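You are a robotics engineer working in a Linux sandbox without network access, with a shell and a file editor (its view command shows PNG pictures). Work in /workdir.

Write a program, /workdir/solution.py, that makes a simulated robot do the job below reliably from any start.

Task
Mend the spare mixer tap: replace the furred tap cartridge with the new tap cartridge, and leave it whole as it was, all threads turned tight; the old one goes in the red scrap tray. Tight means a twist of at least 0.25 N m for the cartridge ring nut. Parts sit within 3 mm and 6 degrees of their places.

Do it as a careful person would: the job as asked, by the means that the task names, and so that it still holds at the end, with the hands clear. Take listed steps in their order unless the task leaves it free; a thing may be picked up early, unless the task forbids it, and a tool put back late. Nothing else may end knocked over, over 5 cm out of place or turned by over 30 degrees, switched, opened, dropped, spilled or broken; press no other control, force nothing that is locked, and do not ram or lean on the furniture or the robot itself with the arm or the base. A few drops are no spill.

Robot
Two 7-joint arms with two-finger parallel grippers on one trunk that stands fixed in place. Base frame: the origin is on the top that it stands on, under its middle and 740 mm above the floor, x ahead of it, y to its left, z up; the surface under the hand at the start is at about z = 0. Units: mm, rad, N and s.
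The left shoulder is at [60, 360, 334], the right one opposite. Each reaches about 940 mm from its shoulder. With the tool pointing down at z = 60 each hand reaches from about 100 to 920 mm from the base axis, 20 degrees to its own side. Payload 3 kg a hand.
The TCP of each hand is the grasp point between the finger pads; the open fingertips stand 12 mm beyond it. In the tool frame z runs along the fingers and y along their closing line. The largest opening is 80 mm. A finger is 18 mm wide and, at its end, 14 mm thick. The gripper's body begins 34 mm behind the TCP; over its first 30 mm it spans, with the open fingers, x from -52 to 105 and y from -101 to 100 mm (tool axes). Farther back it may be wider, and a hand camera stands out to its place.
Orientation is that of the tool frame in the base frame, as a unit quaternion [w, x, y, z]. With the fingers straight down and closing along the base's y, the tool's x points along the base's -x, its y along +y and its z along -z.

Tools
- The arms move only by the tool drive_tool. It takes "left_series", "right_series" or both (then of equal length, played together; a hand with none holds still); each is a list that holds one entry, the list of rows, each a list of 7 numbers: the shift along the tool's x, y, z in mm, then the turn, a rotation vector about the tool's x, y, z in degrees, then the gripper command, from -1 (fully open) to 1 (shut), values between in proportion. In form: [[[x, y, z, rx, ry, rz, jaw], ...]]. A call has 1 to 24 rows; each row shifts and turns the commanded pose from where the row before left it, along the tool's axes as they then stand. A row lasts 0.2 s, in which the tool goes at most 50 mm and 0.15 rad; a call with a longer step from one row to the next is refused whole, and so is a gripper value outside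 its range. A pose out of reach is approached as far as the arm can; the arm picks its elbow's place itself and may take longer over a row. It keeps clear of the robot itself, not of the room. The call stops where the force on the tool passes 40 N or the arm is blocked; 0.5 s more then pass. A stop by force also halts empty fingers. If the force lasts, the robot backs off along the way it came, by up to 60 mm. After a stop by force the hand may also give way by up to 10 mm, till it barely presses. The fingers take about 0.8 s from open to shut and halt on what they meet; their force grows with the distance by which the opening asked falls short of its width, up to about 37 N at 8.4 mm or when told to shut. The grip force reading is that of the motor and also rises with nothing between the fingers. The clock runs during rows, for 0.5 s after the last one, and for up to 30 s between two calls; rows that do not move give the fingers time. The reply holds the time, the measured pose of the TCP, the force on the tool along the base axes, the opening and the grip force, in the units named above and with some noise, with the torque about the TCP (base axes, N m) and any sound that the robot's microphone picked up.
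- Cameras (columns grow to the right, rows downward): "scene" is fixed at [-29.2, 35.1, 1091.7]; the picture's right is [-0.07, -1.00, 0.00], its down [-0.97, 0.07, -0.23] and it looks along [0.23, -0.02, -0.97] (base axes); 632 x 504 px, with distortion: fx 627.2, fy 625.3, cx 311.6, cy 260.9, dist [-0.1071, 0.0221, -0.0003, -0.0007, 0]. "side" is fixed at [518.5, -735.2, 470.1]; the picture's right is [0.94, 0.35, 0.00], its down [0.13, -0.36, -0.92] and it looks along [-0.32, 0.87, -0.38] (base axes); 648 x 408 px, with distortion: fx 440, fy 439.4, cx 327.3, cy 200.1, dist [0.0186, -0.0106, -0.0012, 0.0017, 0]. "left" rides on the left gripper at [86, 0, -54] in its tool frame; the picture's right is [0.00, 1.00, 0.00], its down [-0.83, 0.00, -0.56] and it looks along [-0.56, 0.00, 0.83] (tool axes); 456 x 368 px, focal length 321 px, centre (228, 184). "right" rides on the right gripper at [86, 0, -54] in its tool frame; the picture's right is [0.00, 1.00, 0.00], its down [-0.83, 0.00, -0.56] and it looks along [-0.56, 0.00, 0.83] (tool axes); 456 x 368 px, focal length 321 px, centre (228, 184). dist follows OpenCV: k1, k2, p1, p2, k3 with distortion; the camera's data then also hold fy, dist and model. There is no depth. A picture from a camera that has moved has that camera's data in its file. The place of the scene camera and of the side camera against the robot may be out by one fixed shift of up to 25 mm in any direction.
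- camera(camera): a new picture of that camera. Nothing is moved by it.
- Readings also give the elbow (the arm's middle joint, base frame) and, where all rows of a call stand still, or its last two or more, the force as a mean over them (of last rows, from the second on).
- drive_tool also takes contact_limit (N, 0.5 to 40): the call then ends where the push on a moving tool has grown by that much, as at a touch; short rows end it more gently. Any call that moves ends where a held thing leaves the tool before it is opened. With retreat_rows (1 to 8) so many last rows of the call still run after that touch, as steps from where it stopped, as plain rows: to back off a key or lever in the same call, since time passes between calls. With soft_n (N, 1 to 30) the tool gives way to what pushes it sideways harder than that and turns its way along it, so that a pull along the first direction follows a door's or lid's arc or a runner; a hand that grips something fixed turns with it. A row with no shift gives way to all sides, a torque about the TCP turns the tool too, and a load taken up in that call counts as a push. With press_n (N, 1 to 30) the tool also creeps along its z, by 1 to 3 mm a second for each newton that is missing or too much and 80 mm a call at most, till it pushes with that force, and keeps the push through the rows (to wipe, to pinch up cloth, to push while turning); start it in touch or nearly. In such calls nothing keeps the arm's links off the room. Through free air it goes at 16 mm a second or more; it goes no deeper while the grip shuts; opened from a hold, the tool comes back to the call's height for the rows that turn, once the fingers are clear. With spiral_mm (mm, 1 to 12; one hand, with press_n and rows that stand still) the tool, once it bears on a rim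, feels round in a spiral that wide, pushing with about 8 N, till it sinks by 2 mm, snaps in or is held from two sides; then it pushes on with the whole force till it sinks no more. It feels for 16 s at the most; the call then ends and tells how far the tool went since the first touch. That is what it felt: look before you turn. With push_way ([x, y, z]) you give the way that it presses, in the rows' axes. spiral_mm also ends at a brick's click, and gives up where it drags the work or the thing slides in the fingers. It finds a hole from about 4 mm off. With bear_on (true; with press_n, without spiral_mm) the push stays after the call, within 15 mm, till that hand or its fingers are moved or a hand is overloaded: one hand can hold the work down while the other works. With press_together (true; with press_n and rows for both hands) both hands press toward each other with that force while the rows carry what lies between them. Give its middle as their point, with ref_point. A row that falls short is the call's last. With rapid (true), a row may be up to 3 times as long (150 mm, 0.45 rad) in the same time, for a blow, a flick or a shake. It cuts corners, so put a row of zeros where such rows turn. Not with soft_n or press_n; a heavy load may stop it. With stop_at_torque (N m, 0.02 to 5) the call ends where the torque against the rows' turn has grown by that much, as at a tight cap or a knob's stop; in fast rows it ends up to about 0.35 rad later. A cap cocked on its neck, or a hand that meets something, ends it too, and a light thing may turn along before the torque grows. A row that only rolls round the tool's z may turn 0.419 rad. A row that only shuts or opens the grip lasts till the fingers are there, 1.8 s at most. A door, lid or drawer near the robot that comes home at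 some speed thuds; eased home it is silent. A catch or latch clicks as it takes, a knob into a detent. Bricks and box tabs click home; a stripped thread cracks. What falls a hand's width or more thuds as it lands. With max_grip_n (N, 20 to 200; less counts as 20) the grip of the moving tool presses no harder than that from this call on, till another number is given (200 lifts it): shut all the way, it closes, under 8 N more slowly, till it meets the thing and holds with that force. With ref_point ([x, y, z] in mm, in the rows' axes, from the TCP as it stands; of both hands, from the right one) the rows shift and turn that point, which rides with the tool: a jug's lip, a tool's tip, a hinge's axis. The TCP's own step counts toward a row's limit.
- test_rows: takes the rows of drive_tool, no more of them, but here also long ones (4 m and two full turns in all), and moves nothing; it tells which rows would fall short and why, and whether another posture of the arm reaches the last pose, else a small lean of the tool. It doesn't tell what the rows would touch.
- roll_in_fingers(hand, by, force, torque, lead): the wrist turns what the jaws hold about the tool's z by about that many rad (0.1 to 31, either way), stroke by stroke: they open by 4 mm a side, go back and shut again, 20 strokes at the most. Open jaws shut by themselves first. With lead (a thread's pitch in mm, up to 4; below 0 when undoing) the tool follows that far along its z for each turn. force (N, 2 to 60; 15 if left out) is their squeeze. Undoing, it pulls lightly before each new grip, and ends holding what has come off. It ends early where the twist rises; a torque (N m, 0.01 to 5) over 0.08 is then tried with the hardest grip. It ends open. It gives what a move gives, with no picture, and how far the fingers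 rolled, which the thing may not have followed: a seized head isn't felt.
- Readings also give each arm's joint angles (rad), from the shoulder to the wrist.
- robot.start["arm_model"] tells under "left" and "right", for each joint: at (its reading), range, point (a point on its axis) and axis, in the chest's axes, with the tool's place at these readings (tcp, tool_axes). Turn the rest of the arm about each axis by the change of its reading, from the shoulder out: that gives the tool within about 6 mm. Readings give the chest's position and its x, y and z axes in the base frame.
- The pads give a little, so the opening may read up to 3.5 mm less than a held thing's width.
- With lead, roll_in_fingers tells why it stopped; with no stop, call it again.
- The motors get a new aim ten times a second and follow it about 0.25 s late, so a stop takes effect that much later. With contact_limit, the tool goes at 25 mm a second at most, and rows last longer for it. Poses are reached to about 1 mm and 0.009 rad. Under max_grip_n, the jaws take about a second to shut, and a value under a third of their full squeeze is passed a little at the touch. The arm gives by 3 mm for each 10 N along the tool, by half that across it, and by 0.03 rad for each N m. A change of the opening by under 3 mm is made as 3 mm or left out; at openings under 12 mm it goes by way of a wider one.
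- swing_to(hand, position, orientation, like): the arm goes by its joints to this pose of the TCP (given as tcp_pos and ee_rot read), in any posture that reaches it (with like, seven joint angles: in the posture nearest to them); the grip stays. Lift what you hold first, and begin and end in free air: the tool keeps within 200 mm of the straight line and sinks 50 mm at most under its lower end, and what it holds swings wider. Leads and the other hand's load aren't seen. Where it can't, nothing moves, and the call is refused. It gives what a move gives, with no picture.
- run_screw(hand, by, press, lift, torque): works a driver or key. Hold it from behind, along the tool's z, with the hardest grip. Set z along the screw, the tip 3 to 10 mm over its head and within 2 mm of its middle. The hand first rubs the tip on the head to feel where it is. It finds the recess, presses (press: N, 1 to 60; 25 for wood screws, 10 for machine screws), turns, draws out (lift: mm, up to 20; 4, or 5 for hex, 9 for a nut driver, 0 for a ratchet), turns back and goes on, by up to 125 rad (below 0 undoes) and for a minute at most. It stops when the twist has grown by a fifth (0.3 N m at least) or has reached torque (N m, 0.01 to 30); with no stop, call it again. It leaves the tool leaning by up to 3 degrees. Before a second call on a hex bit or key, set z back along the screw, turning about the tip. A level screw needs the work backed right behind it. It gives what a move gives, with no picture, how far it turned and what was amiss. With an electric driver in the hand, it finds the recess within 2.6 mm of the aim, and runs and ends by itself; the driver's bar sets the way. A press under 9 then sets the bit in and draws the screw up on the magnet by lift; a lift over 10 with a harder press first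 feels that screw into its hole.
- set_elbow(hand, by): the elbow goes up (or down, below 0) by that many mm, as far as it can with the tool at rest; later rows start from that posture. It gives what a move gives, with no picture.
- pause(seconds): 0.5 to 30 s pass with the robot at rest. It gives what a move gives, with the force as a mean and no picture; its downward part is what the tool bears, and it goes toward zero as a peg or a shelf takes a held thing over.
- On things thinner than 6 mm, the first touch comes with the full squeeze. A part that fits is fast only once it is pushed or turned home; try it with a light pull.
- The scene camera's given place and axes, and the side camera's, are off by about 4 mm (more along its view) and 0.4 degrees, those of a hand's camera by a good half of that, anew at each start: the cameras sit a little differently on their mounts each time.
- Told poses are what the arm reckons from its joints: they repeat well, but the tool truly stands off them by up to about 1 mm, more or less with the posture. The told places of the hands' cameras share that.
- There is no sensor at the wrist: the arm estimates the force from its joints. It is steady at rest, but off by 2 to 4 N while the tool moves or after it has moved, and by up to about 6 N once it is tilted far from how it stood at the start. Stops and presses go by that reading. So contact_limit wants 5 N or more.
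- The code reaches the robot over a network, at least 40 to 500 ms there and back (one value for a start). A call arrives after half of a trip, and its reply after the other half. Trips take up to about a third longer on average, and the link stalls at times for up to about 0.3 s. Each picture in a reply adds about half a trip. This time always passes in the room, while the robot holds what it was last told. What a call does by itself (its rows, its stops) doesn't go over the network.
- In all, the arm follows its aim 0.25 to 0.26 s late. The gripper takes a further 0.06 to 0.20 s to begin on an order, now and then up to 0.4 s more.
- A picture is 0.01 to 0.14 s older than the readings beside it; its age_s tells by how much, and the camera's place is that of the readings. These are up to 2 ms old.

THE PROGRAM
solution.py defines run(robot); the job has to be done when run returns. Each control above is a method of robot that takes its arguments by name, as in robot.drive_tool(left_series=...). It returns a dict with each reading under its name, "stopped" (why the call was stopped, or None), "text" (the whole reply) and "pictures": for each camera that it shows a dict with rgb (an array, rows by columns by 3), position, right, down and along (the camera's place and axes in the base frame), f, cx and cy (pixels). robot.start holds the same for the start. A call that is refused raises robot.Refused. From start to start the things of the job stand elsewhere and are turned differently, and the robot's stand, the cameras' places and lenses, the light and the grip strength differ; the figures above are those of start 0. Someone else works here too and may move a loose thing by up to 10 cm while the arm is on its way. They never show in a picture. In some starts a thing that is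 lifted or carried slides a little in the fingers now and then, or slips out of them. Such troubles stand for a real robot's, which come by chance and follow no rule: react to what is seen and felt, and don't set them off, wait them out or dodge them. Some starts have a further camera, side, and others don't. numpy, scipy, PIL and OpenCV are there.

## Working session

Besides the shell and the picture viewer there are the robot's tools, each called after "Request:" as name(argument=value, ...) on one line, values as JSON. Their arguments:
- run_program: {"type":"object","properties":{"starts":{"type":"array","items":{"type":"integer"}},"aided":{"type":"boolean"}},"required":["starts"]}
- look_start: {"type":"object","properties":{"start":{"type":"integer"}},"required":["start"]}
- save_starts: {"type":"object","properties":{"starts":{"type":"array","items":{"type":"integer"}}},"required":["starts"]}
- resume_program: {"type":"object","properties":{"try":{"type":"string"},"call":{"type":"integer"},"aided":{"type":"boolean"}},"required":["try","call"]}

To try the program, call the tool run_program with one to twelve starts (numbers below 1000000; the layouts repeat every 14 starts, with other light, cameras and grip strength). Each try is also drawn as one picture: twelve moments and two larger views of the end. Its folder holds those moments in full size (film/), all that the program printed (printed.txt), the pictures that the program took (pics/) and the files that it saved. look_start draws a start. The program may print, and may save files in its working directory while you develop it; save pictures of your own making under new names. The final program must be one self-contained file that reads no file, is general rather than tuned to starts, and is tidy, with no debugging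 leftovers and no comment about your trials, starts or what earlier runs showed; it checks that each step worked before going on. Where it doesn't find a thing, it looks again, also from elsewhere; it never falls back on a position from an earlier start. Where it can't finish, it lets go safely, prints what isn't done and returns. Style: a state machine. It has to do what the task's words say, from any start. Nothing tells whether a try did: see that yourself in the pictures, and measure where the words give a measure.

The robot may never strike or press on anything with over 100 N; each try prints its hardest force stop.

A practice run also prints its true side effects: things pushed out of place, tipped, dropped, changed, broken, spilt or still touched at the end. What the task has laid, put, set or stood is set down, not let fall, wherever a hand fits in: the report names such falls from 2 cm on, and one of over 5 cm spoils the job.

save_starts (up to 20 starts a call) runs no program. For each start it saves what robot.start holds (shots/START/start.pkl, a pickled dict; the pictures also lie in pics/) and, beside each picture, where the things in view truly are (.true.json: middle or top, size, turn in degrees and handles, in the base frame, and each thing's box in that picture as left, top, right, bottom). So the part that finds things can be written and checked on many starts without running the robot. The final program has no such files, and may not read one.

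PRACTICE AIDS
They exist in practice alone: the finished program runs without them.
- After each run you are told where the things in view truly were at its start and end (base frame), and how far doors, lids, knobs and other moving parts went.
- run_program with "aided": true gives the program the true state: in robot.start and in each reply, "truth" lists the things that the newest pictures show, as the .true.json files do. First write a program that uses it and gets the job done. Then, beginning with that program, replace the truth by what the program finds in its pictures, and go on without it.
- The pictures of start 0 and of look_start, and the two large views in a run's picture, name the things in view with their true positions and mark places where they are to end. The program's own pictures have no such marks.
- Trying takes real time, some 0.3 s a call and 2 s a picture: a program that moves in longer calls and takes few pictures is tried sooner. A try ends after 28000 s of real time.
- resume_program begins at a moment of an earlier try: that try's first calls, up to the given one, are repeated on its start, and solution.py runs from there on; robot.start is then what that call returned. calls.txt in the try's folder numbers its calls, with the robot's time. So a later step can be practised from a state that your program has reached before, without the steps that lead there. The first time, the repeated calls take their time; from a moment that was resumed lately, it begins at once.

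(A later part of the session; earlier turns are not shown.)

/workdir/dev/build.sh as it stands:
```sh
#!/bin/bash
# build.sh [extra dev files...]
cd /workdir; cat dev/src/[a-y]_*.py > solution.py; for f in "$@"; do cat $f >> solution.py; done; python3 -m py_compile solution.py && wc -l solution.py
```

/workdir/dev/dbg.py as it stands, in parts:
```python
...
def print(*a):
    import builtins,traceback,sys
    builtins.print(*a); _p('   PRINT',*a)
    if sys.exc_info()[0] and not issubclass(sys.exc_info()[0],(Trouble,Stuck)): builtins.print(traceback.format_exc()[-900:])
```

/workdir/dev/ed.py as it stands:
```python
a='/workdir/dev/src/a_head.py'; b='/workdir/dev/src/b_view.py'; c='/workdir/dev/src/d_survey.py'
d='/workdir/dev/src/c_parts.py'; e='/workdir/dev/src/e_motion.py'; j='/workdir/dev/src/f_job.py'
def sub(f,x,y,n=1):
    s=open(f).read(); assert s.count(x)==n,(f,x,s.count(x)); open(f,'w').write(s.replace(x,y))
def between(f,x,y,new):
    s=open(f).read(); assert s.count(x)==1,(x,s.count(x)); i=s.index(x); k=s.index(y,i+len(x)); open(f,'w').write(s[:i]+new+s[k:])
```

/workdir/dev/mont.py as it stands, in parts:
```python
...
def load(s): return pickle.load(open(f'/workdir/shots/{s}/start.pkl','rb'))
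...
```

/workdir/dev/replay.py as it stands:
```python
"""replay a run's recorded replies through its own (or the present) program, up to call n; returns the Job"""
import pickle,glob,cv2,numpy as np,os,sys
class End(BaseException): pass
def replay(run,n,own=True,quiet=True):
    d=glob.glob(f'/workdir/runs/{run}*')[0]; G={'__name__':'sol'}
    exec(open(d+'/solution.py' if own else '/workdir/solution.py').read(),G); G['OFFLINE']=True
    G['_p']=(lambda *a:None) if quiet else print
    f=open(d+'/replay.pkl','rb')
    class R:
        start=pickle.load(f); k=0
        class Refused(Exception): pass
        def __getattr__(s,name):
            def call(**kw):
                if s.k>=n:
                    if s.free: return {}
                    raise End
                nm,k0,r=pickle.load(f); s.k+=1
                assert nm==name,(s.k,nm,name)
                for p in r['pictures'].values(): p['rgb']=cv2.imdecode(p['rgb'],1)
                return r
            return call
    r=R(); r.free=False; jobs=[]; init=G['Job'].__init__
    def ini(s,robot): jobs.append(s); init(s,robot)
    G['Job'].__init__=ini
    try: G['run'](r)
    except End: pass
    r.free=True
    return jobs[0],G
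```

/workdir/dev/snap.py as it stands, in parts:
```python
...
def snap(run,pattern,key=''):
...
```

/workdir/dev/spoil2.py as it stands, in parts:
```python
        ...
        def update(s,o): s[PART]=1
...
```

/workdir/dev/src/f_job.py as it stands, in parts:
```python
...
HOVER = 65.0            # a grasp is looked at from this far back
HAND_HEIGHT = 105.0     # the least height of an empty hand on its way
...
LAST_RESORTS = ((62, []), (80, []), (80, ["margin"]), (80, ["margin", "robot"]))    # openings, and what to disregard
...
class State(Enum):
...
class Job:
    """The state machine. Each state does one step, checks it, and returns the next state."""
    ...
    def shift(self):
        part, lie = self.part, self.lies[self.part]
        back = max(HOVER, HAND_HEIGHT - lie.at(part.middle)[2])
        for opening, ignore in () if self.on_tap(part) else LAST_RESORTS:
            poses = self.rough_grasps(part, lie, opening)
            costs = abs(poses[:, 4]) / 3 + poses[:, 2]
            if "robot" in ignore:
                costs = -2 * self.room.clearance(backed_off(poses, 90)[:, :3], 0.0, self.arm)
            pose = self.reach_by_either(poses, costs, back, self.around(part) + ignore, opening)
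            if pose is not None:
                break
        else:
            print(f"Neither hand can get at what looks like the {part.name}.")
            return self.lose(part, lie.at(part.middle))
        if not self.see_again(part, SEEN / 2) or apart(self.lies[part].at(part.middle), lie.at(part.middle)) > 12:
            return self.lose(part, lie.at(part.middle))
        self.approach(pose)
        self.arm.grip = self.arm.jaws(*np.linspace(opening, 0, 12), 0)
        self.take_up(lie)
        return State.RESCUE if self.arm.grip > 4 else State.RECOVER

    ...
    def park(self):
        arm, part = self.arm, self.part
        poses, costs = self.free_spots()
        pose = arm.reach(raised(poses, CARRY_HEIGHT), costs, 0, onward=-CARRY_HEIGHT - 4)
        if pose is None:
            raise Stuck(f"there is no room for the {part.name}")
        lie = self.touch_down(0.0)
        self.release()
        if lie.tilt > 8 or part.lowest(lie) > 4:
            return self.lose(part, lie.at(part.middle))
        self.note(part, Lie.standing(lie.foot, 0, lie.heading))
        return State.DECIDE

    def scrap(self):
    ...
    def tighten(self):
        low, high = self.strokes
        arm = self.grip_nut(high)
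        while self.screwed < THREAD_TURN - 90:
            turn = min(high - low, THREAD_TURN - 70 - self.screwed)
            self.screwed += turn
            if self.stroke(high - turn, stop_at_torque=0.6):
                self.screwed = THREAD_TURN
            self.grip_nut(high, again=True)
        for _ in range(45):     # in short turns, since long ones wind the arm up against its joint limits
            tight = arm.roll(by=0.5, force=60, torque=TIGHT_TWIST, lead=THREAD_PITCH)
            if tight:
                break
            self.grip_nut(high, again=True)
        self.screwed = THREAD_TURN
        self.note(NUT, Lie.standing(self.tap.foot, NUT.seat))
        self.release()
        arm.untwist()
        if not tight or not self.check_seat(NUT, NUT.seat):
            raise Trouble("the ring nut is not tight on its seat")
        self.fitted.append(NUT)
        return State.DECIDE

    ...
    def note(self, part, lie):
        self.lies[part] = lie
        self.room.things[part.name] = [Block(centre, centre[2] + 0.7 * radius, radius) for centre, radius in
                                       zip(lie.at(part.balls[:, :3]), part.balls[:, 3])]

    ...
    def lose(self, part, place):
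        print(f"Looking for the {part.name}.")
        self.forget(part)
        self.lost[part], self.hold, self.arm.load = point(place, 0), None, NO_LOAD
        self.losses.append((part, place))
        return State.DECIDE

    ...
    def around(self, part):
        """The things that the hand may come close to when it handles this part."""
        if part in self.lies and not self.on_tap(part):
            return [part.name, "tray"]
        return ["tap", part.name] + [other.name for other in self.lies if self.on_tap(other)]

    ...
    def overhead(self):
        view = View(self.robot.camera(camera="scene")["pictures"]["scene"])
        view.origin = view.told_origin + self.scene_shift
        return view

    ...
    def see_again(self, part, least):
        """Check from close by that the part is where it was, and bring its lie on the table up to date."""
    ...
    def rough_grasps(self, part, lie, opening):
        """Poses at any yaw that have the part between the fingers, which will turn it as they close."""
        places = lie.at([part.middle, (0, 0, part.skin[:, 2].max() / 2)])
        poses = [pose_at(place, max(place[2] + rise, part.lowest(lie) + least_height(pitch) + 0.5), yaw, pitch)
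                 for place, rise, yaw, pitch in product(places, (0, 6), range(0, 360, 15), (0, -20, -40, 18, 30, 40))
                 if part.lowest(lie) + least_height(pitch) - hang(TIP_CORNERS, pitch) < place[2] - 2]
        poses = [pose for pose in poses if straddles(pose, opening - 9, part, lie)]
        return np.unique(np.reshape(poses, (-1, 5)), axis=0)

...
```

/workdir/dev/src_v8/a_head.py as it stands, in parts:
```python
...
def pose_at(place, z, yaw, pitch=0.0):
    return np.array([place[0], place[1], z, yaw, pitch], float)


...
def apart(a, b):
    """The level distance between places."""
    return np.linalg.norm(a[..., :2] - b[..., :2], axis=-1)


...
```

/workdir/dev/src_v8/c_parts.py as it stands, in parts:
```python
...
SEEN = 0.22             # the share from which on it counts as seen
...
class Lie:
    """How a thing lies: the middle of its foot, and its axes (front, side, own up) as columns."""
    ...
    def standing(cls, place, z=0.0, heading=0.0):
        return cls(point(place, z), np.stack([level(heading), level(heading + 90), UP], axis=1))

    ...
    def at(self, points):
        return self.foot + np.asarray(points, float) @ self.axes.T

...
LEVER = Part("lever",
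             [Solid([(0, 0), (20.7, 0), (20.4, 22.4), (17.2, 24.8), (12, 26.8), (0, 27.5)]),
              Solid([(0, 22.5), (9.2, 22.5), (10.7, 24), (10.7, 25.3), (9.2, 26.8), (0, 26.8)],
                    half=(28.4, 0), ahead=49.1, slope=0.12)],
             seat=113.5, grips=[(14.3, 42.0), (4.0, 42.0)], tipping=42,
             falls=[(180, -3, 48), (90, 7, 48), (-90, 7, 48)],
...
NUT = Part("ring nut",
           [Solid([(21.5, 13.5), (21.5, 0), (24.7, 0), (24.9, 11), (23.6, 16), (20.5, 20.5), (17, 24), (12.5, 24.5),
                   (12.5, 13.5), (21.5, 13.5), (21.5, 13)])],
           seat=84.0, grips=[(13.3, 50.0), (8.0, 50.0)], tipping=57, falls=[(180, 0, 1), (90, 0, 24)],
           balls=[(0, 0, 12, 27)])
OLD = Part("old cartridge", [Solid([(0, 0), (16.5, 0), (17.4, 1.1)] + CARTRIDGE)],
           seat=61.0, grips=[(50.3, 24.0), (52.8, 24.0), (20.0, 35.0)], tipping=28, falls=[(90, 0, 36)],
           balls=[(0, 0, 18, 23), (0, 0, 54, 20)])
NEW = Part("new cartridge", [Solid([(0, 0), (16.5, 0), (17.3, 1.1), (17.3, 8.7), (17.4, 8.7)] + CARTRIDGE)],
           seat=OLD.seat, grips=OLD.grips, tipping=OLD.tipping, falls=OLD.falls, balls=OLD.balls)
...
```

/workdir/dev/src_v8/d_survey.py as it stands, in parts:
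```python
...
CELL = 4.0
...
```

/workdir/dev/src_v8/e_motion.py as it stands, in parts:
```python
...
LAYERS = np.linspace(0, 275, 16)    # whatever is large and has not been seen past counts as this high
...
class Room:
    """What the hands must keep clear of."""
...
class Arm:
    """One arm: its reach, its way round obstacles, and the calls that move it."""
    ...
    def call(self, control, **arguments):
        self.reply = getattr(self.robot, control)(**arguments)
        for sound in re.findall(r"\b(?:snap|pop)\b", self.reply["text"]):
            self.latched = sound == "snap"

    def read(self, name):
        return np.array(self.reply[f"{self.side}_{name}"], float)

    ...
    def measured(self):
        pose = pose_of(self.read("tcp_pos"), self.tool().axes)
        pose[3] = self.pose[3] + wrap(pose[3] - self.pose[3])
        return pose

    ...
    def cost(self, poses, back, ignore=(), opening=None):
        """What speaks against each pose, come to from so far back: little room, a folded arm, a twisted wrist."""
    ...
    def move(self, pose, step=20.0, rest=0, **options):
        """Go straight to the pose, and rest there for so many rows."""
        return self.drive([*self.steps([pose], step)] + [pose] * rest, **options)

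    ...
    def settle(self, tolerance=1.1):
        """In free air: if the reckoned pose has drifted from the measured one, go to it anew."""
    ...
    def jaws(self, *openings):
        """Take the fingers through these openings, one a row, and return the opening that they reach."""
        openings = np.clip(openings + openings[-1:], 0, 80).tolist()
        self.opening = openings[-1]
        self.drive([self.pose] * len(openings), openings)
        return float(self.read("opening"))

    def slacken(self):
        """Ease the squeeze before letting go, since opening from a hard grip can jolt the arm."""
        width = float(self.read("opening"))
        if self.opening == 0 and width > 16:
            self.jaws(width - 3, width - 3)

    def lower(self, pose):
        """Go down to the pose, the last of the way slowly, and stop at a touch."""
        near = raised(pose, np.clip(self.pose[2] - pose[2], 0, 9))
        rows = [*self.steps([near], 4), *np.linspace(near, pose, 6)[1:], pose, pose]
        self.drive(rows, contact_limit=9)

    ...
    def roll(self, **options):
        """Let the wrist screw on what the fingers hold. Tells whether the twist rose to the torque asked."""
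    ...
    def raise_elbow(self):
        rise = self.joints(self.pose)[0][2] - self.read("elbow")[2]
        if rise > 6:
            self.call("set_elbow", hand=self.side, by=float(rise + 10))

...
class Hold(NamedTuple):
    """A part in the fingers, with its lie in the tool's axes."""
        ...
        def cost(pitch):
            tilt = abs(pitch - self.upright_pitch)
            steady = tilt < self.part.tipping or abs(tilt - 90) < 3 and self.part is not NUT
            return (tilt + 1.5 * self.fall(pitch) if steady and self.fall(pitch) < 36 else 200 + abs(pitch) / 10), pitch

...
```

```bash
cd /workdir/dev; cat rolls.py; python3 rolls.py 095_start109 2>&1 | tail -30; python3 rolls.py 091_start319 2>&1 | tail -12; python3 - <<'E'
import pickle,numpy as np
f=open('/workdir/runs/095_start109/replay.pkl','rb'); st=pickle.load(f)
print([ (j['range']) for j in st['arm_model']['left']['joints']] if 'joints' in st['arm_model']['left'] else st['arm_model']['left'])
k=0
while True:
    try: n,kw,r=pickle.load(f)
    except EOFError: break
    k+=1
    if 280<=k<=362 and 'left_joint angles' in r and n!='camera': print(k,n[:5],np.round(r['left_joint angles'],2),r['left_elbow'],r['left_opening'])
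E
```

```text
import pickle,glob,numpy as np,sys
for d in sorted(glob.glob(f'/workdir/runs/{sys.argv[1]}*/replay.pkl')):
    f=open(d,'rb'); pickle.load(f); g=0; out=[]
    while True:
        try: nm,kw,r=pickle.load(f)
        except EOFError: break
        g=max(g,r.get('left_gripper_force',0),r.get('right_gripper_force',0))
        if nm=='roll_in_fingers':
            h=kw['hand']; out.append(f"   q{np.round(r[h+'_joint angles'],3)[[2,3,6]].tolist()} z{r[h+'_tcp_pos'][2]} rolled {r.get('fingers rolled')} n{r.get('strokes')} {(r['stopped'] or '')[:70]}")
    print(d.split('/')[3],round(g)); print('\n'.join(out))
095_start109 43
   q[-0.824, 3.03, 0.101] z97.9 rolled 0.506 n1 
   q[-0.785, 3.032, 0.094] z98.6 rolled 0.506 n1 
   q[-0.728, 3.03, 0.204] z97.5 rolled 0.175 n1 the force on the tool passed its limit at 40 N (the readings are from 
   q[-0.661, 3.033, 0.361] z97.5 rolled 0.175 n2 the twist at the wrist rose to the torque asked for
091_start319 43
   q[0.75, 3.03, -1.407] z97.7 rolled 1.117 n3 the force on the tool passed its limit at 62 N (the readings are from 
   q[0.724, 3.033, -1.452] z97.7 rolled 0.017 n1 the force on the tool passed its limit at 44 N (the readings are from 
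   q[0.705, 3.033, -1.471] z97.5 rolled 0.017 n2 the twist at the wrist rose to the torque asked for
{'at': [-0.22585, -0.58591, -0.06632, 2.39599, -0.03246, 1.32889, -0.27506], 'range': [[-2.86234, 2.86234], [-1.72788, 1.72788], [-2.86234, 2.86234], [0.10472, 3.03687], [-2.86234, 2.86234], [-0.57596, 3.12414], [-3.64774, 2.07694]], 'point': [[60.0, 360.0, 0.0], [60.0, 360.0, 0.0], [-110.3, 320.9, 263.3], [-44.7, 341.6, 308.9], [332.6, 450.1, 297.6], [332.6, 450.1, 297.6], [417.7, 473.4, 190.7]], 'axis': [[0.0, 0.0, -1.0], [-0.224, 0.9746, 0.0], [0.5389, 0.1239, -0.8332], [-0.2773, 0.9601, -0.0366], [-0.9355, -0.2611, 0.2379], [-0.2701, 0.9628, -0.0051], [-0.003, 0.0044, 1.0]], 'slides': [False, False, False, False, False, False, False], 'tcp': [418.0, 473.0, 90.7], 'tool_axes': [[-1.0, 0.0015, -0.003], [0.0015, 1.0, -0.0044], [0.003, -0.0044, -1.0]]}
281 drive [ 0.61 -0.57 -0.73  3.02 -0.63  0.66  0.68] [-6.2, 473.9, 632.9] 75.2
282 set_e [ 0.56 -0.55 -0.65  3.03 -0.56  0.64  0.63] [-7.2, 461.3, 638.0] 75.2
284 drive [ 0.56 -0.55 -0.65  3.02 -0.55  0.65  0.63] [-4.0, 460.1, 638.1] 75.2
285 set_e [ 0.56 -0.55 -0.65  3.02 -0.56  0.65  0.63] [-5.0, 460.0, 638.1] 75.2
286 drive [ 0.65 -0.2  -0.74  3.03 -0.5   0.29  0.59] [91.0, 407.0, 656.2] 75.2
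287 drive [ 0.65 -0.2  -0.74  3.03 -0.5   0.29  0.6 ] [91.0, 405.9, 655.9] 49.0
288 drive [ 0.99 -0.29 -1.18  3.   -0.84  0.36 -1.28] [91.0, 452.0, 646.0] 49.0
289 drive [ 0.99 -0.29 -1.18  3.   -0.84  0.36 -1.28] [90.0, 452.0, 646.1] 49.0
290 drive [ 0.99 -0.29 -1.18  3.   -0.84  0.36 -1.28] [90.0, 452.0, 646.1] 49.2
291 drive [ 0.99 -0.3  -1.18  3.   -0.83  0.38 -1.28] [90.0, 452.9, 646.0] 66.3
292 drive [ 0.66 -0.2  -0.74  3.03 -0.49  0.29  0.6 ] [92.0, 406.1, 656.0] 66.3
293 drive [ 0.66 -0.2  -0.75  3.03 -0.49  0.29  0.59] [92.0, 406.1, 656.0] 49.0
294 drive [ 1.   -0.28 -1.18  3.   -0.83  0.36 -1.28] [92.0, 450.9, 646.0] 49.0
295 drive [ 0.99 -0.28 -1.18  3.   -0.83  0.36 -1.28] [92.0, 450.9, 646.0] 49.0
296 drive [ 1.   -0.28 -1.18  3.   -0.83  0.36 -1.29] [92.0, 450.9, 646.0] 49.2
297 drive [ 0.99 -0.29 -1.18  3.   -0.83  0.36 -1.28] [90.9, 450.9, 646.0] 66.1
298 drive [ 0.66 -0.19 -0.75  3.03 -0.49  0.29  0.59] [92.8, 405.0, 656.0] 66.1
299 drive [ 0.66 -0.19 -0.75  3.03 -0.49  0.28  0.59] [92.8, 405.0, 656.0] 49.4
300 drive [ 0.99 -0.28 -1.18  3.   -0.82  0.35 -1.29] [92.9, 449.2, 647.1] 49.4
301 drive [ 0.99 -0.28 -1.18  3.   -0.82  0.35 -1.29] [92.9, 449.2, 647.1] 49.4
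302 drive [ 0.99 -0.28 -1.18  3.   -0.82  0.36 -1.29] [93.0, 448.0, 647.1] 49.6
303 drive [ 1.   -0.28 -1.18  3.   -0.81  0.36 -1.29] [93.0, 448.0, 647.1] 65.5
304 drive [ 0.66 -0.19 -0.74  3.03 -0.47  0.28  0.57] [94.9, 403.8, 656.0] 65.5
305 drive [ 0.66 -0.19 -0.74  3.03 -0.48  0.28  0.57] [94.9, 403.8, 656.0] 49.0
306 drive [ 1.   -0.27 -1.18  3.   -0.81  0.35 -1.29] [94.1, 447.2, 647.1] 49.0
307 drive [ 1.   -0.27 -1.18  3.   -0.81  0.35 -1.29] [94.1, 447.2, 647.1] 49.0
308 drive [ 1.   -0.27 -1.18  3.   -0.81  0.35 -1.29] [94.1, 447.2, 647.1] 49.4
309 drive [ 1.   -0.27 -1.18  3.   -0.81  0.35 -1.29] [94.1, 447.2, 647.1] 66.3
310 drive [ 0.66 -0.18 -0.74  3.03 -0.47  0.28  0.57] [96.0, 402.8, 656.0] 66.3
311 drive [ 0.66 -0.18 -0.74  3.03 -0.47  0.28  0.57] [96.0, 402.8, 656.0] 49.0
312 drive [ 0.99 -0.26 -1.16  3.   -0.8   0.34 -1.3 ] [96.0, 443.1, 647.9] 49.0
313 drive [ 0.99 -0.26 -1.16  3.   -0.8   0.34 -1.3 ] [96.0, 443.1, 647.9] 49.0
314 drive [ 0.99 -0.26 -1.16  3.   -0.8   0.34 -1.3 ] [96.0, 443.1, 647.9] 49.2
315 drive [ 0.99 -0.26 -1.16  3.   -0.8   0.34 -1.3 ] [96.0, 443.1, 647.9] 66.1
316 drive [ 0.64 -0.18 -0.73  3.03 -0.46  0.27  0.57] [95.8, 401.9, 655.9] 66.1
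317 drive [ 0.65 -0.19 -0.73  3.03 -0.46  0.28  0.56] [95.0, 402.2, 656.1] 66.1
318 drive [ 0.65 -0.19 -0.73  3.03 -0.46  0.28  0.55] [94.9, 403.1, 656.2] 49.2
319 drive [ 0.98 -0.26 -1.16  3.   -0.8   0.34 -1.31] [95.1, 442.8, 648.0] 49.2
320 drive [ 0.98 -0.26 -1.16  3.   -0.8   0.34 -1.31] [95.0, 443.9, 647.9] 49.2
321 drive [ 0.98 -0.26 -1.16  3.   -0.8   0.34 -1.31] [95.0, 443.9, 647.9] 49.6
322 drive [ 0.98 -0.26 -1.16  3.   -0.8   0.34 -1.31] [95.1, 443.1, 648.0] 66.5
323 drive [ 0.64 -0.18 -0.72  3.03 -0.47  0.27  0.58] [96.2, 400.9, 656.0] 66.5
324 drive [ 0.64 -0.18 -0.72  3.03 -0.47  0.28  0.56] [96.2, 400.9, 656.0] 49.0
325 drive [ 0.98 -0.26 -1.16  3.   -0.79  0.33 -1.32] [95.8, 442.0, 648.0] 49.0
326 drive [ 0.98 -0.25 -1.16  3.   -0.8   0.33 -1.31] [95.9, 440.9, 648.1] 49.0
327 drive [ 0.98 -0.25 -1.16  3.   -0.8   0.33 -1.31] [95.9, 440.9, 648.1] 49.2
328 drive [ 0.98 -0.25 -1.16  3.   -0.8   0.33 -1.31] [95.9, 440.9, 648.1] 66.3
329 drive [ 0.65 -0.18 -0.73  3.03 -0.48  0.26  0.58] [97.1, 401.0, 656.0] 66.3
330 drive [ 0.65 -0.18 -0.73  3.03 -0.48  0.26  0.58] [97.1, 401.0, 656.0] 49.0
331 drive [ 0.96 -0.24 -1.12  3.   -0.76  0.32 -1.33] [98.0, 435.0, 649.9] 49.0
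332 drive [ 0.98 -0.25 -1.15  3.   -0.79  0.32 -1.31] [98.0, 439.0, 648.9] 49.0
333 drive [ 0.98 -0.25 -1.15  3.   -0.79  0.32 -1.31] [98.0, 439.0, 648.9] 49.2
334 drive [ 0.98 -0.25 -1.15  3.   -0.79  0.32 -1.31] [98.0, 439.0, 648.9] 66.1
335 drive [ 0.65 -0.18 -0.73  3.03 -0.46  0.27  0.57] [98.0, 399.7, 655.9] 66.1
336 drive [ 0.66 -0.17 -0.74  3.03 -0.46  0.27  0.55] [98.0, 399.7, 655.9] 66.1
337 drive [ 0.66 -0.17 -0.74  3.03 -0.46  0.27  0.55] [99.1, 400.1, 656.0] 49.4
338 drive [ 0.76 -0.19 -0.87  3.03 -0.56  0.27 -0.26] [99.0, 410.1, 654.0] 49.2
339 drive [ 0.76 -0.19 -0.87  3.03 -0.56  0.27 -0.26] [99.0, 410.1, 654.0] 49.2
340 drive [ 0.76 -0.19 -0.87  3.03 -0.57  0.27 -0.26] [99.0, 410.1, 654.0] 49.6
341 drive [ 0.76 -0.19 -0.87  3.03 -0.57  0.27 -0.26] [99.0, 410.1, 654.0] 65.5
342 drive [ 0.6  -0.16 -0.67  3.03 -0.44  0.26  0.54] [99.0, 394.9, 655.9] 65.5
343 drive [ 0.65 -0.18 -0.74  3.03 -0.49  0.27  0.58] [98.2, 400.9, 656.0] 65.5
344 drive [ 0.66 -0.18 -0.74  3.03 -0.47  0.27  0.56] [97.0, 402.1, 656.1] 49.0
345 roll_ [ 0.72 -0.18 -0.82  3.03 -0.53  0.27  0.1 ] [98.0, 407.8, 654.8] 73.9
346 drive [ 0.72 -0.19 -0.82  3.03 -0.53  0.27  0.1 ] [98.0, 407.8, 654.8] 73.9
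347 drive [ 0.72 -0.18 -0.82  3.03 -0.53  0.27  0.1 ] [98.0, 407.8, 654.8] 65.9
348 drive [ 0.63 -0.17 -0.7   3.04 -0.45  0.26  0.57] [97.9, 399.1, 656.1] 65.9
349 drive [ 0.63 -0.17 -0.71  3.04 -0.45  0.26  0.56] [97.9, 399.1, 656.1] 48.6
350 roll_ [ 0.7  -0.19 -0.78  3.03 -0.5   0.27  0.09] [95.9, 405.7, 654.9] 73.5
351 drive [ 0.7  -0.18 -0.79  3.03 -0.5   0.27  0.09] [97.8, 404.3, 655.2] 73.5
352 drive [ 0.7  -0.18 -0.79  3.03 -0.5   0.27  0.09] [97.8, 404.3, 655.2] 65.5
353 drive [ 0.61 -0.17 -0.68  3.04 -0.42  0.26  0.54] [98.1, 397.1, 655.8] 65.5
354 drive [ 0.61 -0.17 -0.68  3.04 -0.42  0.26  0.54] [99.1, 396.0, 656.1] 49.0
355 roll_ [ 0.65 -0.17 -0.73  3.03 -0.44  0.26  0.2 ] [98.8, 399.1, 656.0] 69.7
356 drive [ 0.65 -0.17 -0.73  3.03 -0.44  0.26  0.2 ] [98.8, 399.1, 656.0] 69.5
357 drive [ 0.65 -0.17 -0.73  3.03 -0.44  0.26  0.2 ] [98.8, 399.1, 656.0] 65.5
358 drive [ 0.59 -0.16 -0.65  3.03 -0.39  0.26  0.51] [98.9, 394.0, 656.0] 65.5
359 drive [ 0.59 -0.17 -0.65  3.04 -0.4   0.26  0.52] [98.0, 393.9, 656.9] 48.8
360 roll_ [ 0.6  -0.17 -0.66  3.03 -0.4   0.26  0.36] [99.0, 395.1, 656.0] 73.7
361 drive [ 0.6  -0.17 -0.66  3.03 -0.4   0.26  0.36] [99.0, 395.1, 656.0] 79.6
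362 drive [ 0.57 -0.37 -0.67  3.03 -0.52  0.46  0.44] [41.2, 432.9, 651.9] 79.6
```

```bash
cd /workdir/dev; cat > exp_roll2.py <<'E'


def run(robot):
    room=Room(); arm=Arm(robot,'left',room); arm.opening=66.
    home=arm.measured().copy()
    def show(tag):
        r=arm.reply
        print(tag,np.round(arm.measured(),1),'o',r['left_opening'],'q',np.round(r['left_joint angles'],3)[[2,3,6]],'elbow',r['left_elbow'][2],r.get('fingers rolled'),r.get('strokes'),(r['stopped'] or '')[4:46],flush=True)
    for k in range(30):
        dz=(-20,-40,-40)[k%3]
        try:
            arm.jaws(66); arm.move(pose_at(home,97.5,-60.)); arm.settle(0.5); arm.raise_elbow()
            arm.jaws(56,52,48,0,0)
            arm.move(pose_at(home,97.7,10.),rest=1); arm.slacken(); arm.jaws(66); arm.raise_elbow(); arm.settle(0.5)
            arm.call('set_elbow',hand='left',by=dz); show(f'{k} lowered {dz}')
            arm.settle(0.5)
            arm.jaws(56,52,48,0,0)
            for _ in range(3):
                t=arm.roll(by=6.0,force=60,torque=0.5,lead=1.5); show(f'    roll')
                if t: break
        except Trouble as t: print(t)
E
./build.sh dev/exp_roll2.py
```

```text
2030 solution.py
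```

Request:
resume_program(try="095_start109", call=361)

```text
start 109: the program ran to its end; ended at 2003 s after 394 calls; force stops 2, the hardest at 40 N; side effects: none; picture: runs/096_start109/film.png
truly, at the start (base frame, mm): new tap cartridge middle [280.0, 215.0, 34.0], turned -126.0 degrees; cartridge ring nut middle [354.0, 339.0, 96.0], turned 135.0 degrees; mixer lever middle [377.0, 363.0, 129.0], turned 135.0 degrees; scrap dish top [158.0, 157.0, 4.0], turned -112.0 degrees; leaflet middle [417.0, 32.0, 133.0], turned -151.0 degrees; hobby tool box lid middle [901.0, 287.0, 167.0], turned to -0.0 degrees (shut 0.0, open 105.0)
truly, at the end (base frame, mm): cartridge ring nut middle [354.0, 339.0, 96.0], turned 144.0 degrees; mixer lever middle [231.0, 440.0, 17.0], turned -17.0 degrees; furred tap cartridge middle [159.0, 172.0, 38.0], turned 74.0 degrees; scrap dish top [158.0, 157.0, 4.0], turned -112.0 degrees; red scrap tray middle [158.0, 157.0, 13.0], turned -112.0 degrees; leaflet middle [417.0, 32.0, 133.0], turned -151.0 degrees; third socket switch middle [356.0, -434.0, 287.0], turned to -7.0 degrees (shut -7.0, open 7.0); fourth socket switch middle [335.0, -455.0, 287.0], turned to 7.0 degrees (shut -7.0, open 7.0)
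truly, parts that move: hobby tool box lid turns from 0 (shut) to 105 (open) degrees: -0 at the start, -0 to -0 on the way, -0 at the end; third socket switch turns from -7 (shut) to 7 (open) degrees: -7 at the start, -7 to -7 on the way, -7 at the end; fourth socket switch turns from -7 (shut) to 7 (open) degrees: 7 at the start, 7 to 7 on the way, 7 at the end
55.1 0.716 2 twist at the wrist rose to the torque aske
21 lowered -20 [ 3.542e+02  3.394e+02  9.770e+01  9.900e+00 -1.000e-01] o 65.7 q [-1.065  3.009  0.696] elbow 651.1 None None 
    roll [3.546e+02 3.397e+02 9.750e+01 2.090e+01 2.000e-01] o 73.7 q [-0.906  3.023  0.817] elbow 654.0 0.576 3 twist at the wrist rose to the torque aske
22 lowered -40 [ 3.545e+02  3.397e+02  9.760e+01  1.000e+01 -1.000e-01] o 66.3 q [-1.084  3.007  0.705] elbow 651.2 None None 
    roll [ 3.541e+02  3.402e+02  9.690e+01  6.210e+01 -3.000e-01] o 74.1 q [-0.74   3.032  1.435] elbow 655.9 0.908 3 twist at the wrist rose to the torque aske
23 lowered -40 [354.6 339.8  97.4  10.1  -0. ] o 65.7 q [-1.082  3.007  0.709] elbow 651.1 None None 
    roll [353.8 339.9  97.7  62.5   0.4] o 73.2 q [-0.74   3.032  1.484] elbow 655.9 0.716 2 twist at the wrist rose to the torque aske
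24 lowered -20 [354.5 339.6  97.    9.9   0. ] o 66.3 q [-1.059  3.009  0.695] elbow 650.9 None None 
    roll [3.542e+02 3.399e+02 9.670e+01 5.870e+01 1.000e-01] o 74.5 q [-0.717  3.033  1.391] elbow 655.9 1.082 3 twist at the wrist rose to the torque aske
25 lowered -40 [354.3 340.1  97.   10.3  -0. ] o 65.7 q [-1.129  3.004  0.735] elbow 650.1 None None 
    roll [3.537e+02 3.389e+02 9.770e+01 7.170e+01 1.000e-01] o 73.5 q [-0.752  3.032  1.639] elbow 656.1 0.716 2 twist at the wrist rose to the torque aske
26 lowered -40 [ 3.538e+02  3.396e+02  9.780e+01  1.000e+01 -3.000e-01] o 66.1 q [-1.108  3.004  0.726] elbow 649.9 None None 
    roll [ 3.540e+02  3.398e+02  9.700e+01  5.970e+01 -2.000e-01] o 74.5 q [-0.763  3.032  1.408] elbow 656.0 0.925 3 twist at the wrist rose to the torque aske
27 lowered -20 [354.7 339.6  97.6  10.1  -0. ] o 65.7 q [-1.124  3.004  0.731] elbow 650.1 None None 
    roll [ 3.542e+02  3.396e+02  9.780e+01  7.730e+01 -1.000e-01] o 73.9 q [-0.726  3.028  1.698] elbow 656.1 0.89 3 twist at the wrist rose to the torque aske
28 lowered -40 [ 3.540e+02  3.395e+02  9.790e+01  9.900e+00 -1.000e-01] o 66.1 q [-1.07   3.009  0.696] elbow 650.9 None None 
    roll [ 3.543e+02  3.402e+02  9.770e+01  5.840e+01 -2.000e-01] o 74.3 q [-0.735  3.032  1.375] elbow 656.2 1.082 3 twist at the wrist rose to the torque aske
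29 lowered -40 [3.542e+02 3.391e+02 9.690e+01 9.900e+00 1.000e-01] o 65.5 q [-1.058  3.011  0.691] elbow 651.0 None None 
    roll [ 3.540e+02  3.397e+02  9.770e+01  9.100e+00 -3.000e-01] o 74.3 q [-1.026  3.009  0.672] elbow 651.9 0.0 2 twist at the wrist rose to the torque aske
```

```bash
cd /workdir/runs/096_start109; grep -n -B2 "force on" printed.txt | cut -c1-220; grep -c roll printed.txt
```

```text
40-    roll [354.2 339.7  97.5  -1.1   0. ] o 74.9 q [-1.08   3.009  0.511] elbow 651.1 0.017 2 twist at the wrist rose to the torque aske
41-20 lowered -40 [ 3.541e+02  3.393e+02  9.760e+01  9.800e+00 -1.000e-01] o 65.9 q [-1.075  3.007  0.712] elbow 651.1 None None 
42:    roll [ 3.542e+02  3.391e+02  9.790e+01  1.790e+01 -3.000e-01] o 73.9 q [-0.946  3.016  0.775] elbow 653.0 0.733 2 force on the tool passed its limit at 40 N
31
```

```bash
cd /workdir/dev; cat snap.py; echo ----; cut -c1-200 state301.py; echo ----; cat dbg.py; echo; cat s.sh c.sh pr.sh | head -40
```

```text
"""snapshots of a Job (room, arms, lies) at the start of a state, for offline planning with the present sources"""
import pickle,glob,re,io,contextlib,os,sys,types,numpy as np
from replay import replay
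SRC=''.join(open(f).read() for f in sorted(glob.glob('/workdir/dev/src/[a-y]_*.py')))
def snap(run,pattern,key=''):
    fn=f'/tmp/snap_{run}_{re.sub("[^a-zA-Z]","",pattern+key)}.pkl'
    if not os.path.exists(fn):
        t=open(glob.glob(f'/workdir/runs/{run}')[0]+'/dbg.txt').read(); n=int(re.search(r'^(\d+) t\d+ '+pattern,t[t.index(key):],re.M)[1])
        with contextlib.redirect_stdout(io.StringIO()): J,G=replay(run,n)
        L=lambda l:(l.foot,l.axes); V=lambda v:{k:x for k,x in v.__dict__.items() if k in'rgb told_origin told_axes focal centre lens origin axes'.split()}
        pickle.dump(dict(wall=J.room.to_wall,clutter=J.room.to_clutter,things={k:[b if isinstance(b,tuple) else (b.middle,b.axes,b.half,b.radius,b.height) for b in v] for k,v in J.room.things.items()},over=[V(v) for v in J.overheads],close=[V(v) for v in J.close_views],shift=J.scene_shift,mounts=[a.mount for a in J.arms],tap=L(J.tap),tray=L(J.tray),lies={k.name:L(v) for k,v in J.lies.items()},
            arms=[(a.side,a.pose,a.way_back,{k:v for k,v in a.reply.items() if k!='pictures'}) for a in J.arms],lever=J.lever_costs,strokes=J.strokes),open(fn,'wb'))
    S=pickle.load(open(fn,'rb')); G={'__name__':'sol'}; exec(SRC,G)
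    class R:
        start={**S['arms'][0][3]}; Refused=Exception
        def test_rows(**k): return {}
    J=G['Job'](R); J.arms.sort(key=lambda a:a.side!=S['arms'][0][0])
    for a,(s,p,w,r) in zip(J.arms,S['arms']): a.pose,a.way_back,a.reply=p,w,r
    J.room.to_wall,J.room.to_clutter,J.room.things=S['wall'],S['clutter'],{k:[G['Block'](m,h,r,G['bearing'](a[0]),hf) for m,a,hf,r,h in v] for k,v in S['things'].items()}; J.tap=G['Lie'](*S['tap']); J.tray=G['Lie'](*S['tray'])
    J.lies={p:G['Lie'](*S['lies'][p.name]) for p in(G['LEVER'],G['NUT'],G['OLD'],G['NEW']) if p.name in S['lies']}
    J.worker=J.arm=J.arms[0]; J.lever_costs,J.strokes,J.measured=S['lever'],S['strokes'],True
    def V(d): v=G['View'].__new__(G['View']); v.__dict__.update(d); v.kept=np.ones(v.rgb.shape[:2],np.float32); return v
    J.overheads=[V(d) for d in S['over']]; J.close_views=[V(d) for d in S['close']]; J.scene_shift=S['shift']
    for a,m in zip(J.arms,S['mounts']): a.mount=m
    J.place_tray(J.tray.foot,J.tray.heading)
    return J,G
----

import zlib,base64
_S=pickle.loads(zlib.decompress(base64.b64decode(b'eJzsfQd4FdXW9klIAUIICAiCYCBIkyYQpBMQpKaec2Z2P/Tei5SABqkiJUKkKVW60hEUREKvoQmoCEiXYuhdhP+dfU4KSrje+/l/997POM/DM57M7L3ed2bNftfaa8/E+Xw03ub+b3BCqTE+/Vp26
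def _survey(J):
    S=_S; J.arms.reverse(); J.arm=J.worker=J.scrapper=J.arms[0]; J.arm.mount=S['mount']; J.arms[1].way_back=S['back']; J.arm.home=np.array([483,-35,430,0,0.])
    J.room.to_wall=S['wall'].astype(float); J.room.to_clutter=ndimage.distance_transform_edt(np.unpackbits(S['cl']).reshape(16,250,425),sampling=(LAYERS[1],CELL,CELL))
    J.place_tap(Lie.standing(S['tap'][0],0,S['tap'][1])); J.place_tray(*S['tray']); J.strokes,J.lever_costs,J.scene_shift=S['strokes'],S['lever'],S['shift']
    for p in(LEVER,NUT,OLD): J.forget(p)
    J.note(NUT,Lie.standing((343,-59))); J.note(LEVER,Lie.standing((215,0))); J.note(NEW,Lie(*S['lie'])); J.measured=J.scrapped=True; J.axis=J.tap.foot; J.screwed=0.
    J.map_room=lambda:None; J.overheads=[J.overhead()]
    return State.DECIDE
Job.survey=_survey
_mt=Job.mount
def _stop(J): _p('MOUNT reached'); return State.DONE
Job.mount=_stop
----

# ---- dev only
VERBOSE=False
NAMES={LEVER:'mixer lever',NUT:'cartridge ring nut',OLD:'furred tap cartridge',NEW:'new tap cartridge'}
def _p(*a): open('dbg.txt','a').write(' '.join(str(x) for x in a)+'\n')
_fit=fit
def _wrap(name,cls=Job):
    f=getattr(cls,name)
    def g(s,*a,**k):
        n=s.robot.n; r=f(s,*a,**k)
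        ex=''
        if name=='see_held': ex=f'{s.hold.lie.foot} up {s.hold.upright_pitch:.1f}'
        if name=='see_tap': ex=f'{r.foot-s.tap.foot}'
        if name in('see_again','confirm'): l=r if name=='confirm' else s.lies.get(a[0]); ex=f'{a[0].name} {l.foot} h{l.heading:.0f} t{l.tilt:.0f}' if l else ''
        if name=='guesses': ex=str([(f.foot.round().tolist(),round(f.tilt)) for f in r])
        if name=='see_on_tap': ex=f'{r.foot} {r.heading:.1f}' if r else 'none'
        _p('   ',s.robot.n,name,r if isinstance(r,(bool,np.bool_)) else '',ex,f'share {LAST[0].share:.2f}' if cls is Job else ''); return r
    setattr(cls,name,g)
LAST=[Fit(None,0,0)]
def fit(*a,**k):
    LAST[0]=_fit(*a,**k); return LAST[0]
for _n in 'see_held see_on_tap see_again confirm guesses check_seat shows_in_tray'.split(): _wrap(_n)
for _n in 'roll make_room'.split(): _wrap(_n,Arm)
_yw=Job.yaw_window
def _y(s,*a): r=_yw(s,*a); _p('    window',a,np.array(r)); return r
Job.yaw_window=_y
def _state(name):
    f=getattr(Job,name)
    def g(s):
        if name!='decide':
            _p(s.robot.n,f"t{s.robot.last['t']:.0f}",name.upper(),s.part.name if s.part else '',s.arm.side if s.arm else '')
            try: open(f'job{s.robot.n}.pkl','wb').write(pickle.dumps(dict(state=name,screwed=s.screwed,scrapped=s.scrapped,fitted=[p.name for p in s.fitted]))) if False else None
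            except Exception: pass
        return f(s)
    setattr(Job,name,g)
for _s in State:
    if _s is not State.DONE: _state(_s.name.lower())
def run(robot):
    Job(Spy(robot,VERBOSE)).run()
    import resource; _p('PEAK MB',resource.getrusage(0).ru_maxrss//1024,resource.getrlimit(resource.RLIMIT_AS))
_rl=Job.rate_lever_turns
def _r(s): r=_rl(s); _p('    lever turns',r); return r
Job.rate_lever_turns=_r
_bo=best_of
def best_of(f): LAST[0]=_bo(f); return LAST[0]
def print(*a):
    import builtins,traceback,sys
    builtins.print(*a); _p('   PRINT',*a)
    if sys.exc_info()[0] and not issubclass(sys.exc_info()[0],(Trouble,Stuck)): builtins.print(traceback.format_exc()[-900:])

#!/bin/bash
# s.sh RUN : one-line story of each try
for d in /workdir/runs/$1*; do echo == $(basename $d); grep -E 'SPOIL|DROPPED|confirm [ a-z]* \[|GIVE_UP|SHIFT|RESCUE|make_room True|see_held.* up -?([3-9][0-9]|1[0-9][0-9])\.' $d/dbg.txt | sed -E 's/ +/ /g; s/ share.*//; s/\[.*\] h-?[0-9]+//; s/confirm //; s/see_held.*up/up/; s/(SPOIL|DROPPED) ([a-z ]*) \[.*/\1 \2/; s/ cartridge//; s/ring //' | tr '\n' ';' | cut -c1-${2:-800}; echo; done
#!/bin/bash
grep -v -E '^  [0-9]+ (drive|pic|set_e|swing|test)' /workdir/runs/$1*/dbg.txt | cut -c1-${2:-150}
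#!/bin/bash
sed -E 's/right_//g; s/left_/L/g; s/ ; L?joint angles[^;]*//; s/ ; L?elbow[^;]*//; s/ ; (right|left) joints allow[^;]*//; s/ ; L?ee_rot[^;]*//' runs/$1*/printed.txt
```

```bash
cd /workdir/dev; cp -r src src_v9; cat > /tmp/x.py <<'E'
from ed import *
sub(j,"# in short turns, since long ones wind the arm up against its joint limits","# in short turns, which keep the hand within the yaws that it has room for")
sub(d,"grips=[(14.3, 42.0), (4.0, 42.0)]","grips=[(14.3, 42.0), (6.5, 42.0)]")
sub(j,"""        places = lie.at([part.middle, (0, 0, part.skin[:, 2].max() / 2)])""","""        places = lie.at([*part.balls[:, :3], (0, 0, part.skin[:, 2].max() / 2)])""")
sub(j,"""            costs = abs(poses[:, 4]) / 3 + poses[:, 2]
""","""            costs = abs(poses[:, 4]) / 3 + poses[:, 2] + apart(poses, lie.at(part.middle)) / 2
""")
sub(j,"""        self.note(part, Lie.standing(lie.foot, 0, lie.heading))
        return State.DECIDE
""","""        self.note(part, Lie.standing(lie.foot, 0, lie.heading))
        return State.DECIDE if self.see_again(part, SEEN / 2) else self.lose(part, lie.foot)
""")
E
PYTHONPATH=. python3 /tmp/x.py; cat > /tmp/t.py <<'E'
import sys; sys.path.insert(0,'/workdir/dev')
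from snap import *
J,G=snap('095_start109','SHIFT'); globals().update({k:v for k,v in G.items() if not k.startswith('__')})
np.set_printoptions(precision=1,suppress=True,linewidth=200)
part=J.part=LEVER; lie=J.lies[LEVER]; print(lie.foot,lie.heading)
back=max(HOVER,HAND_HEIGHT-lie.at(part.middle)[2])
for opening,ignore in [(44,[])]+list(LAST_RESORTS):
    poses=J.rough_grasps(part,lie,opening); costs=abs(poses[:,4])/3+poses[:,2]+apart(poses,lie.at(part.middle))/2
    for arm in J.arms:
        t=costs+arm.cost(poses,back,J.around(part)+ignore+['arms']*(arm is not J.arm),opening)
        print(opening,ignore,arm.side,len(poses),np.isfinite(t).sum(),[(poses[i],round(t[i])) for i in np.argsort(t)[:2] if np.isfinite(t[i])])
E
python3 /tmp/t.py
```

```text
Traceback (most recent call last):
  File "/tmp/t.py", line 5, in <module>
    part=J.part=LEVER; lie=J.lies[LEVER]; print(lie.foot,lie.heading)
                           ~~~~~~^^^^^^^
KeyError: <sol.Part object at 0x7f018cd29400>
```

```bash
cd /workdir/dev; sed -i 's/lie=J.lies\[LEVER\];/lie=Lie.standing((167,178.5),4,88); J.note(LEVER,lie); J.room.things.pop("unseen",0); print(J.lies.keys(), list(J.room.things));/' /tmp/t.py; python3 /tmp/t.py
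```

```text
dict_keys([<sol.Part object at 0x7f0837c48550>, <sol.Part object at 0x7f0837c487d0>, <sol.Part object at 0x7f08381ba8b0>, <sol.Part object at 0x7f08388f3380>]) ['tap', 'tray', "tray's rim", 'old cartridge', 'new cartridge', 'ring nut', 'lever']
[167.  178.5   4. ] 88.0
44 [] left 330 0 []
44 [] right 330 1 [(array([168.3, 216.5,  34. , 120. ,   0. ]), 84)]
62 [] left 713 0 []
62 [] right 713 1 [(array([169. , 236.5,  36. , 135. ,   0. ]), 95)]
80 [] left 831 0 []
80 [] right 831 2 [(array([169. , 236.5,  30. , 270. ,   0. ]), 121), (array([169. , 236.5,  36. , 270. ,   0. ]), 124)]
80 ['margin'] left 831 0 []
80 ['margin'] right 831 4 [(array([169. , 236.5,  30. , 270. ,   0. ]), 121), (array([169. , 236.5,  36. , 270. ,   0. ]), 124)]
80 ['margin', 'robot'] left 831 0 []
80 ['margin', 'robot'] right 831 63 [(array([169.7, 256.5,  32. ,  75. , -20. ]), 87), (array([169.7, 256.5,  32. ,  60. ,   0. ]), 92)]
```

```bash
cd /workdir/dev; cat > mkstate.py <<'E'
"""mkstate.py RUN N [STATE]: stub that restores the Job as it was on entering the state that begins at call N (dev/state.py)"""
import sys,pickle,zlib,base64,io,contextlib,numpy as np,glob
import replay as rp
run,n=sys.argv[1],int(sys.argv[2]); want=sys.argv[3].lower()
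d=glob.glob(f'/workdir/runs/{run}*')[0]
def plain(o):
    c=type(o).__name__
    if c=='Part': return ('#part',o.name)
    if c=='Arm': return ('#arm',o.side)
    if c in('Lie','Block'): return ('#obj',c,dict(o.__dict__))
    if c=='Hold': return ('#hold',plain(o.part),plain(o.lie))
    if isinstance(o,dict): return ('#dict',[(plain(k),plain(v)) for k,v in o.items()])
    if isinstance(o,list): return [plain(v) for v in o]
    if isinstance(o,tuple): return ('#tuple',[plain(v) for v in o])
    return o
S={}
_exec=exec
def grab(J):
    S['job']={k:plain(v) for k,v in J.__dict__.items() if k not in('robot','room','overheads','close_views')}
    S['arms']={a.side:{k:plain(v) for k,v in a.__dict__.items() if k not in('robot','room','reply')} for a in J.arms}
    S['things']=plain(J.room.things); S['wall']=J.room.to_wall.astype(np.int16); S['cl']=np.packbits(J.room.to_clutter>0)
    raise rp.End
def hook(src,G):
    _exec(src,G); f=getattr(G['Job'],want)
    setattr(G['Job'],want,lambda J: grab(J) if J.robot.n>=n else f(J))
rp.exec=hook
with contextlib.redirect_stdout(io.StringIO()): rp.replay(run,n)
assert S
open('state.py','w').write(f'''

import zlib,base64
_S=pickle.loads(zlib.decompress(base64.b64decode({base64.b64encode(zlib.compress(pickle.dumps(S),9))!r})))
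def _survey(J):
    arms={{a.side:a for a in J.arms}}; parts={{p.name:p for p in(LEVER,NUT,OLD,NEW)}}
    def un(o):
        if isinstance(o,list): return [un(v) for v in o]
        if not isinstance(o,tuple): return o
        if o[0]=='#part': return parts[o[1]]
        if o[0]=='#arm': return arms[o[1]]
        if o[0]=='#obj': c=globals()[o[1]]; x=c.__new__(c); x.__dict__.update(o[2]); return x
        if o[0]=='#hold': return Hold(un(o[1]),un(o[2]))
        if o[0]=='#dict': return {{un(k):un(v) for k,v in o[1]}}
        return tuple(un(v) for v in o[1])
    J.__dict__.update({{k:un(v) for k,v in _S['job'].items()}})
    for s,a in arms.items(): a.__dict__.update({{k:un(v) for k,v in _S['arms'][s].items()}})
    J.room.things=un(_S['things']); J.room.to_wall=_S['wall'].astype(float)
    J.room.to_clutter=ndimage.distance_transform_edt(np.unpackbits(_S['cl']).reshape(16,250,425),sampling=(LAYERS[1],CELL,CELL))
    J.map_room=lambda:None; J.overheads=[J.overhead()]
    return State.{want.upper()}
Job.survey=_survey
''')
print('ok',len(open('state.py').read()))
E
python3 mkstate.py 095_start109 500 FETCH && ./build.sh dev/log.py dev/dbg.py dev/state.py
```

```text
ok 46371
2120 solution.py
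```

Request:
resume_program(try="095_start109", call=500)

```text
start 109: the program ran to its end; ended at 1860 s after 634 calls; force stops 0; side effects: scrap dish was pushed out of place; picture: runs/097_start109/film.png
truly, at the start (base frame, mm): new tap cartridge middle [280.0, 215.0, 34.0], turned -126.0 degrees; cartridge ring nut middle [354.0, 339.0, 96.0], turned 135.0 degrees; mixer lever middle [377.0, 363.0, 129.0], turned 135.0 degrees; scrap dish top [158.0, 157.0, 4.0], turned -112.0 degrees; leaflet middle [417.0, 32.0, 133.0], turned -151.0 degrees; hobby tool box lid middle [901.0, 287.0, 167.0], turned to -0.0 degrees (shut 0.0, open 105.0)
truly, at the end (base frame, mm): new tap cartridge middle [354.0, 339.0, 95.0], turned -81.0 degrees; cartridge ring nut middle [354.0, 339.0, 96.0], turned 146.0 degrees; mixer lever middle [190.0, 226.0, 20.0], turned 140.0 degrees; furred tap cartridge middle [152.0, 160.0, 38.0], turned 94.0 degrees; scrap dish top [163.0, 190.0, 4.0], turned -149.0 degrees; third socket switch middle [356.0, -434.0, 287.0], turned to -7.0 degrees (shut -7.0, open 7.0); leaflet middle [417.0, 32.0, 133.0], turned -151.0 degrees; fourth socket switch middle [335.0, -455.0, 287.0], turned to 7.0 degrees (shut -7.0, open 7.0)
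truly, parts that move: hobby tool box lid turns from 0 (shut) to 105 (open) degrees: -0 at the start, -0 to -0 on the way, -0 at the end; third socket switch turns from -7 (shut) to 7 (open) degrees: -7 at the start, -7 to -7 on the way, -7 at the end; fourth socket switch turns from -7 (shut) to 7 (open) degrees: 7 at the start, 7 to 7 on the way, 7 at the end
Neither hand can get at what looks like the lever.
Looking for the lever.
Neither hand can get at what looks like the lever.
Looking for the lever.
Neither hand can get at what looks like the lever.
Looking for the lever.
Neither hand can get at what looks like the lever.
Looking for the lever.
Neither hand can get at what looks like the lever.
Looking for the lever.
Neither hand can get at what looks like the lever.
Looking for the lever.
Looking for the old cartridge.
shift: something is in the way of the lever
Looking for the lever.
Looking for the old cartridge.
shift: something is in the way of the lever
Looking for the old cartridge.
shift: something is in the way of the lever
Looking for the old cartridge.
shift: something is in the way of the lever
Looking for the old cartridge.
shift: something is in the way of the lever
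Giving up: the old cartridge is nowhere to be found within reach.
Not done: the lever is not fitted
```

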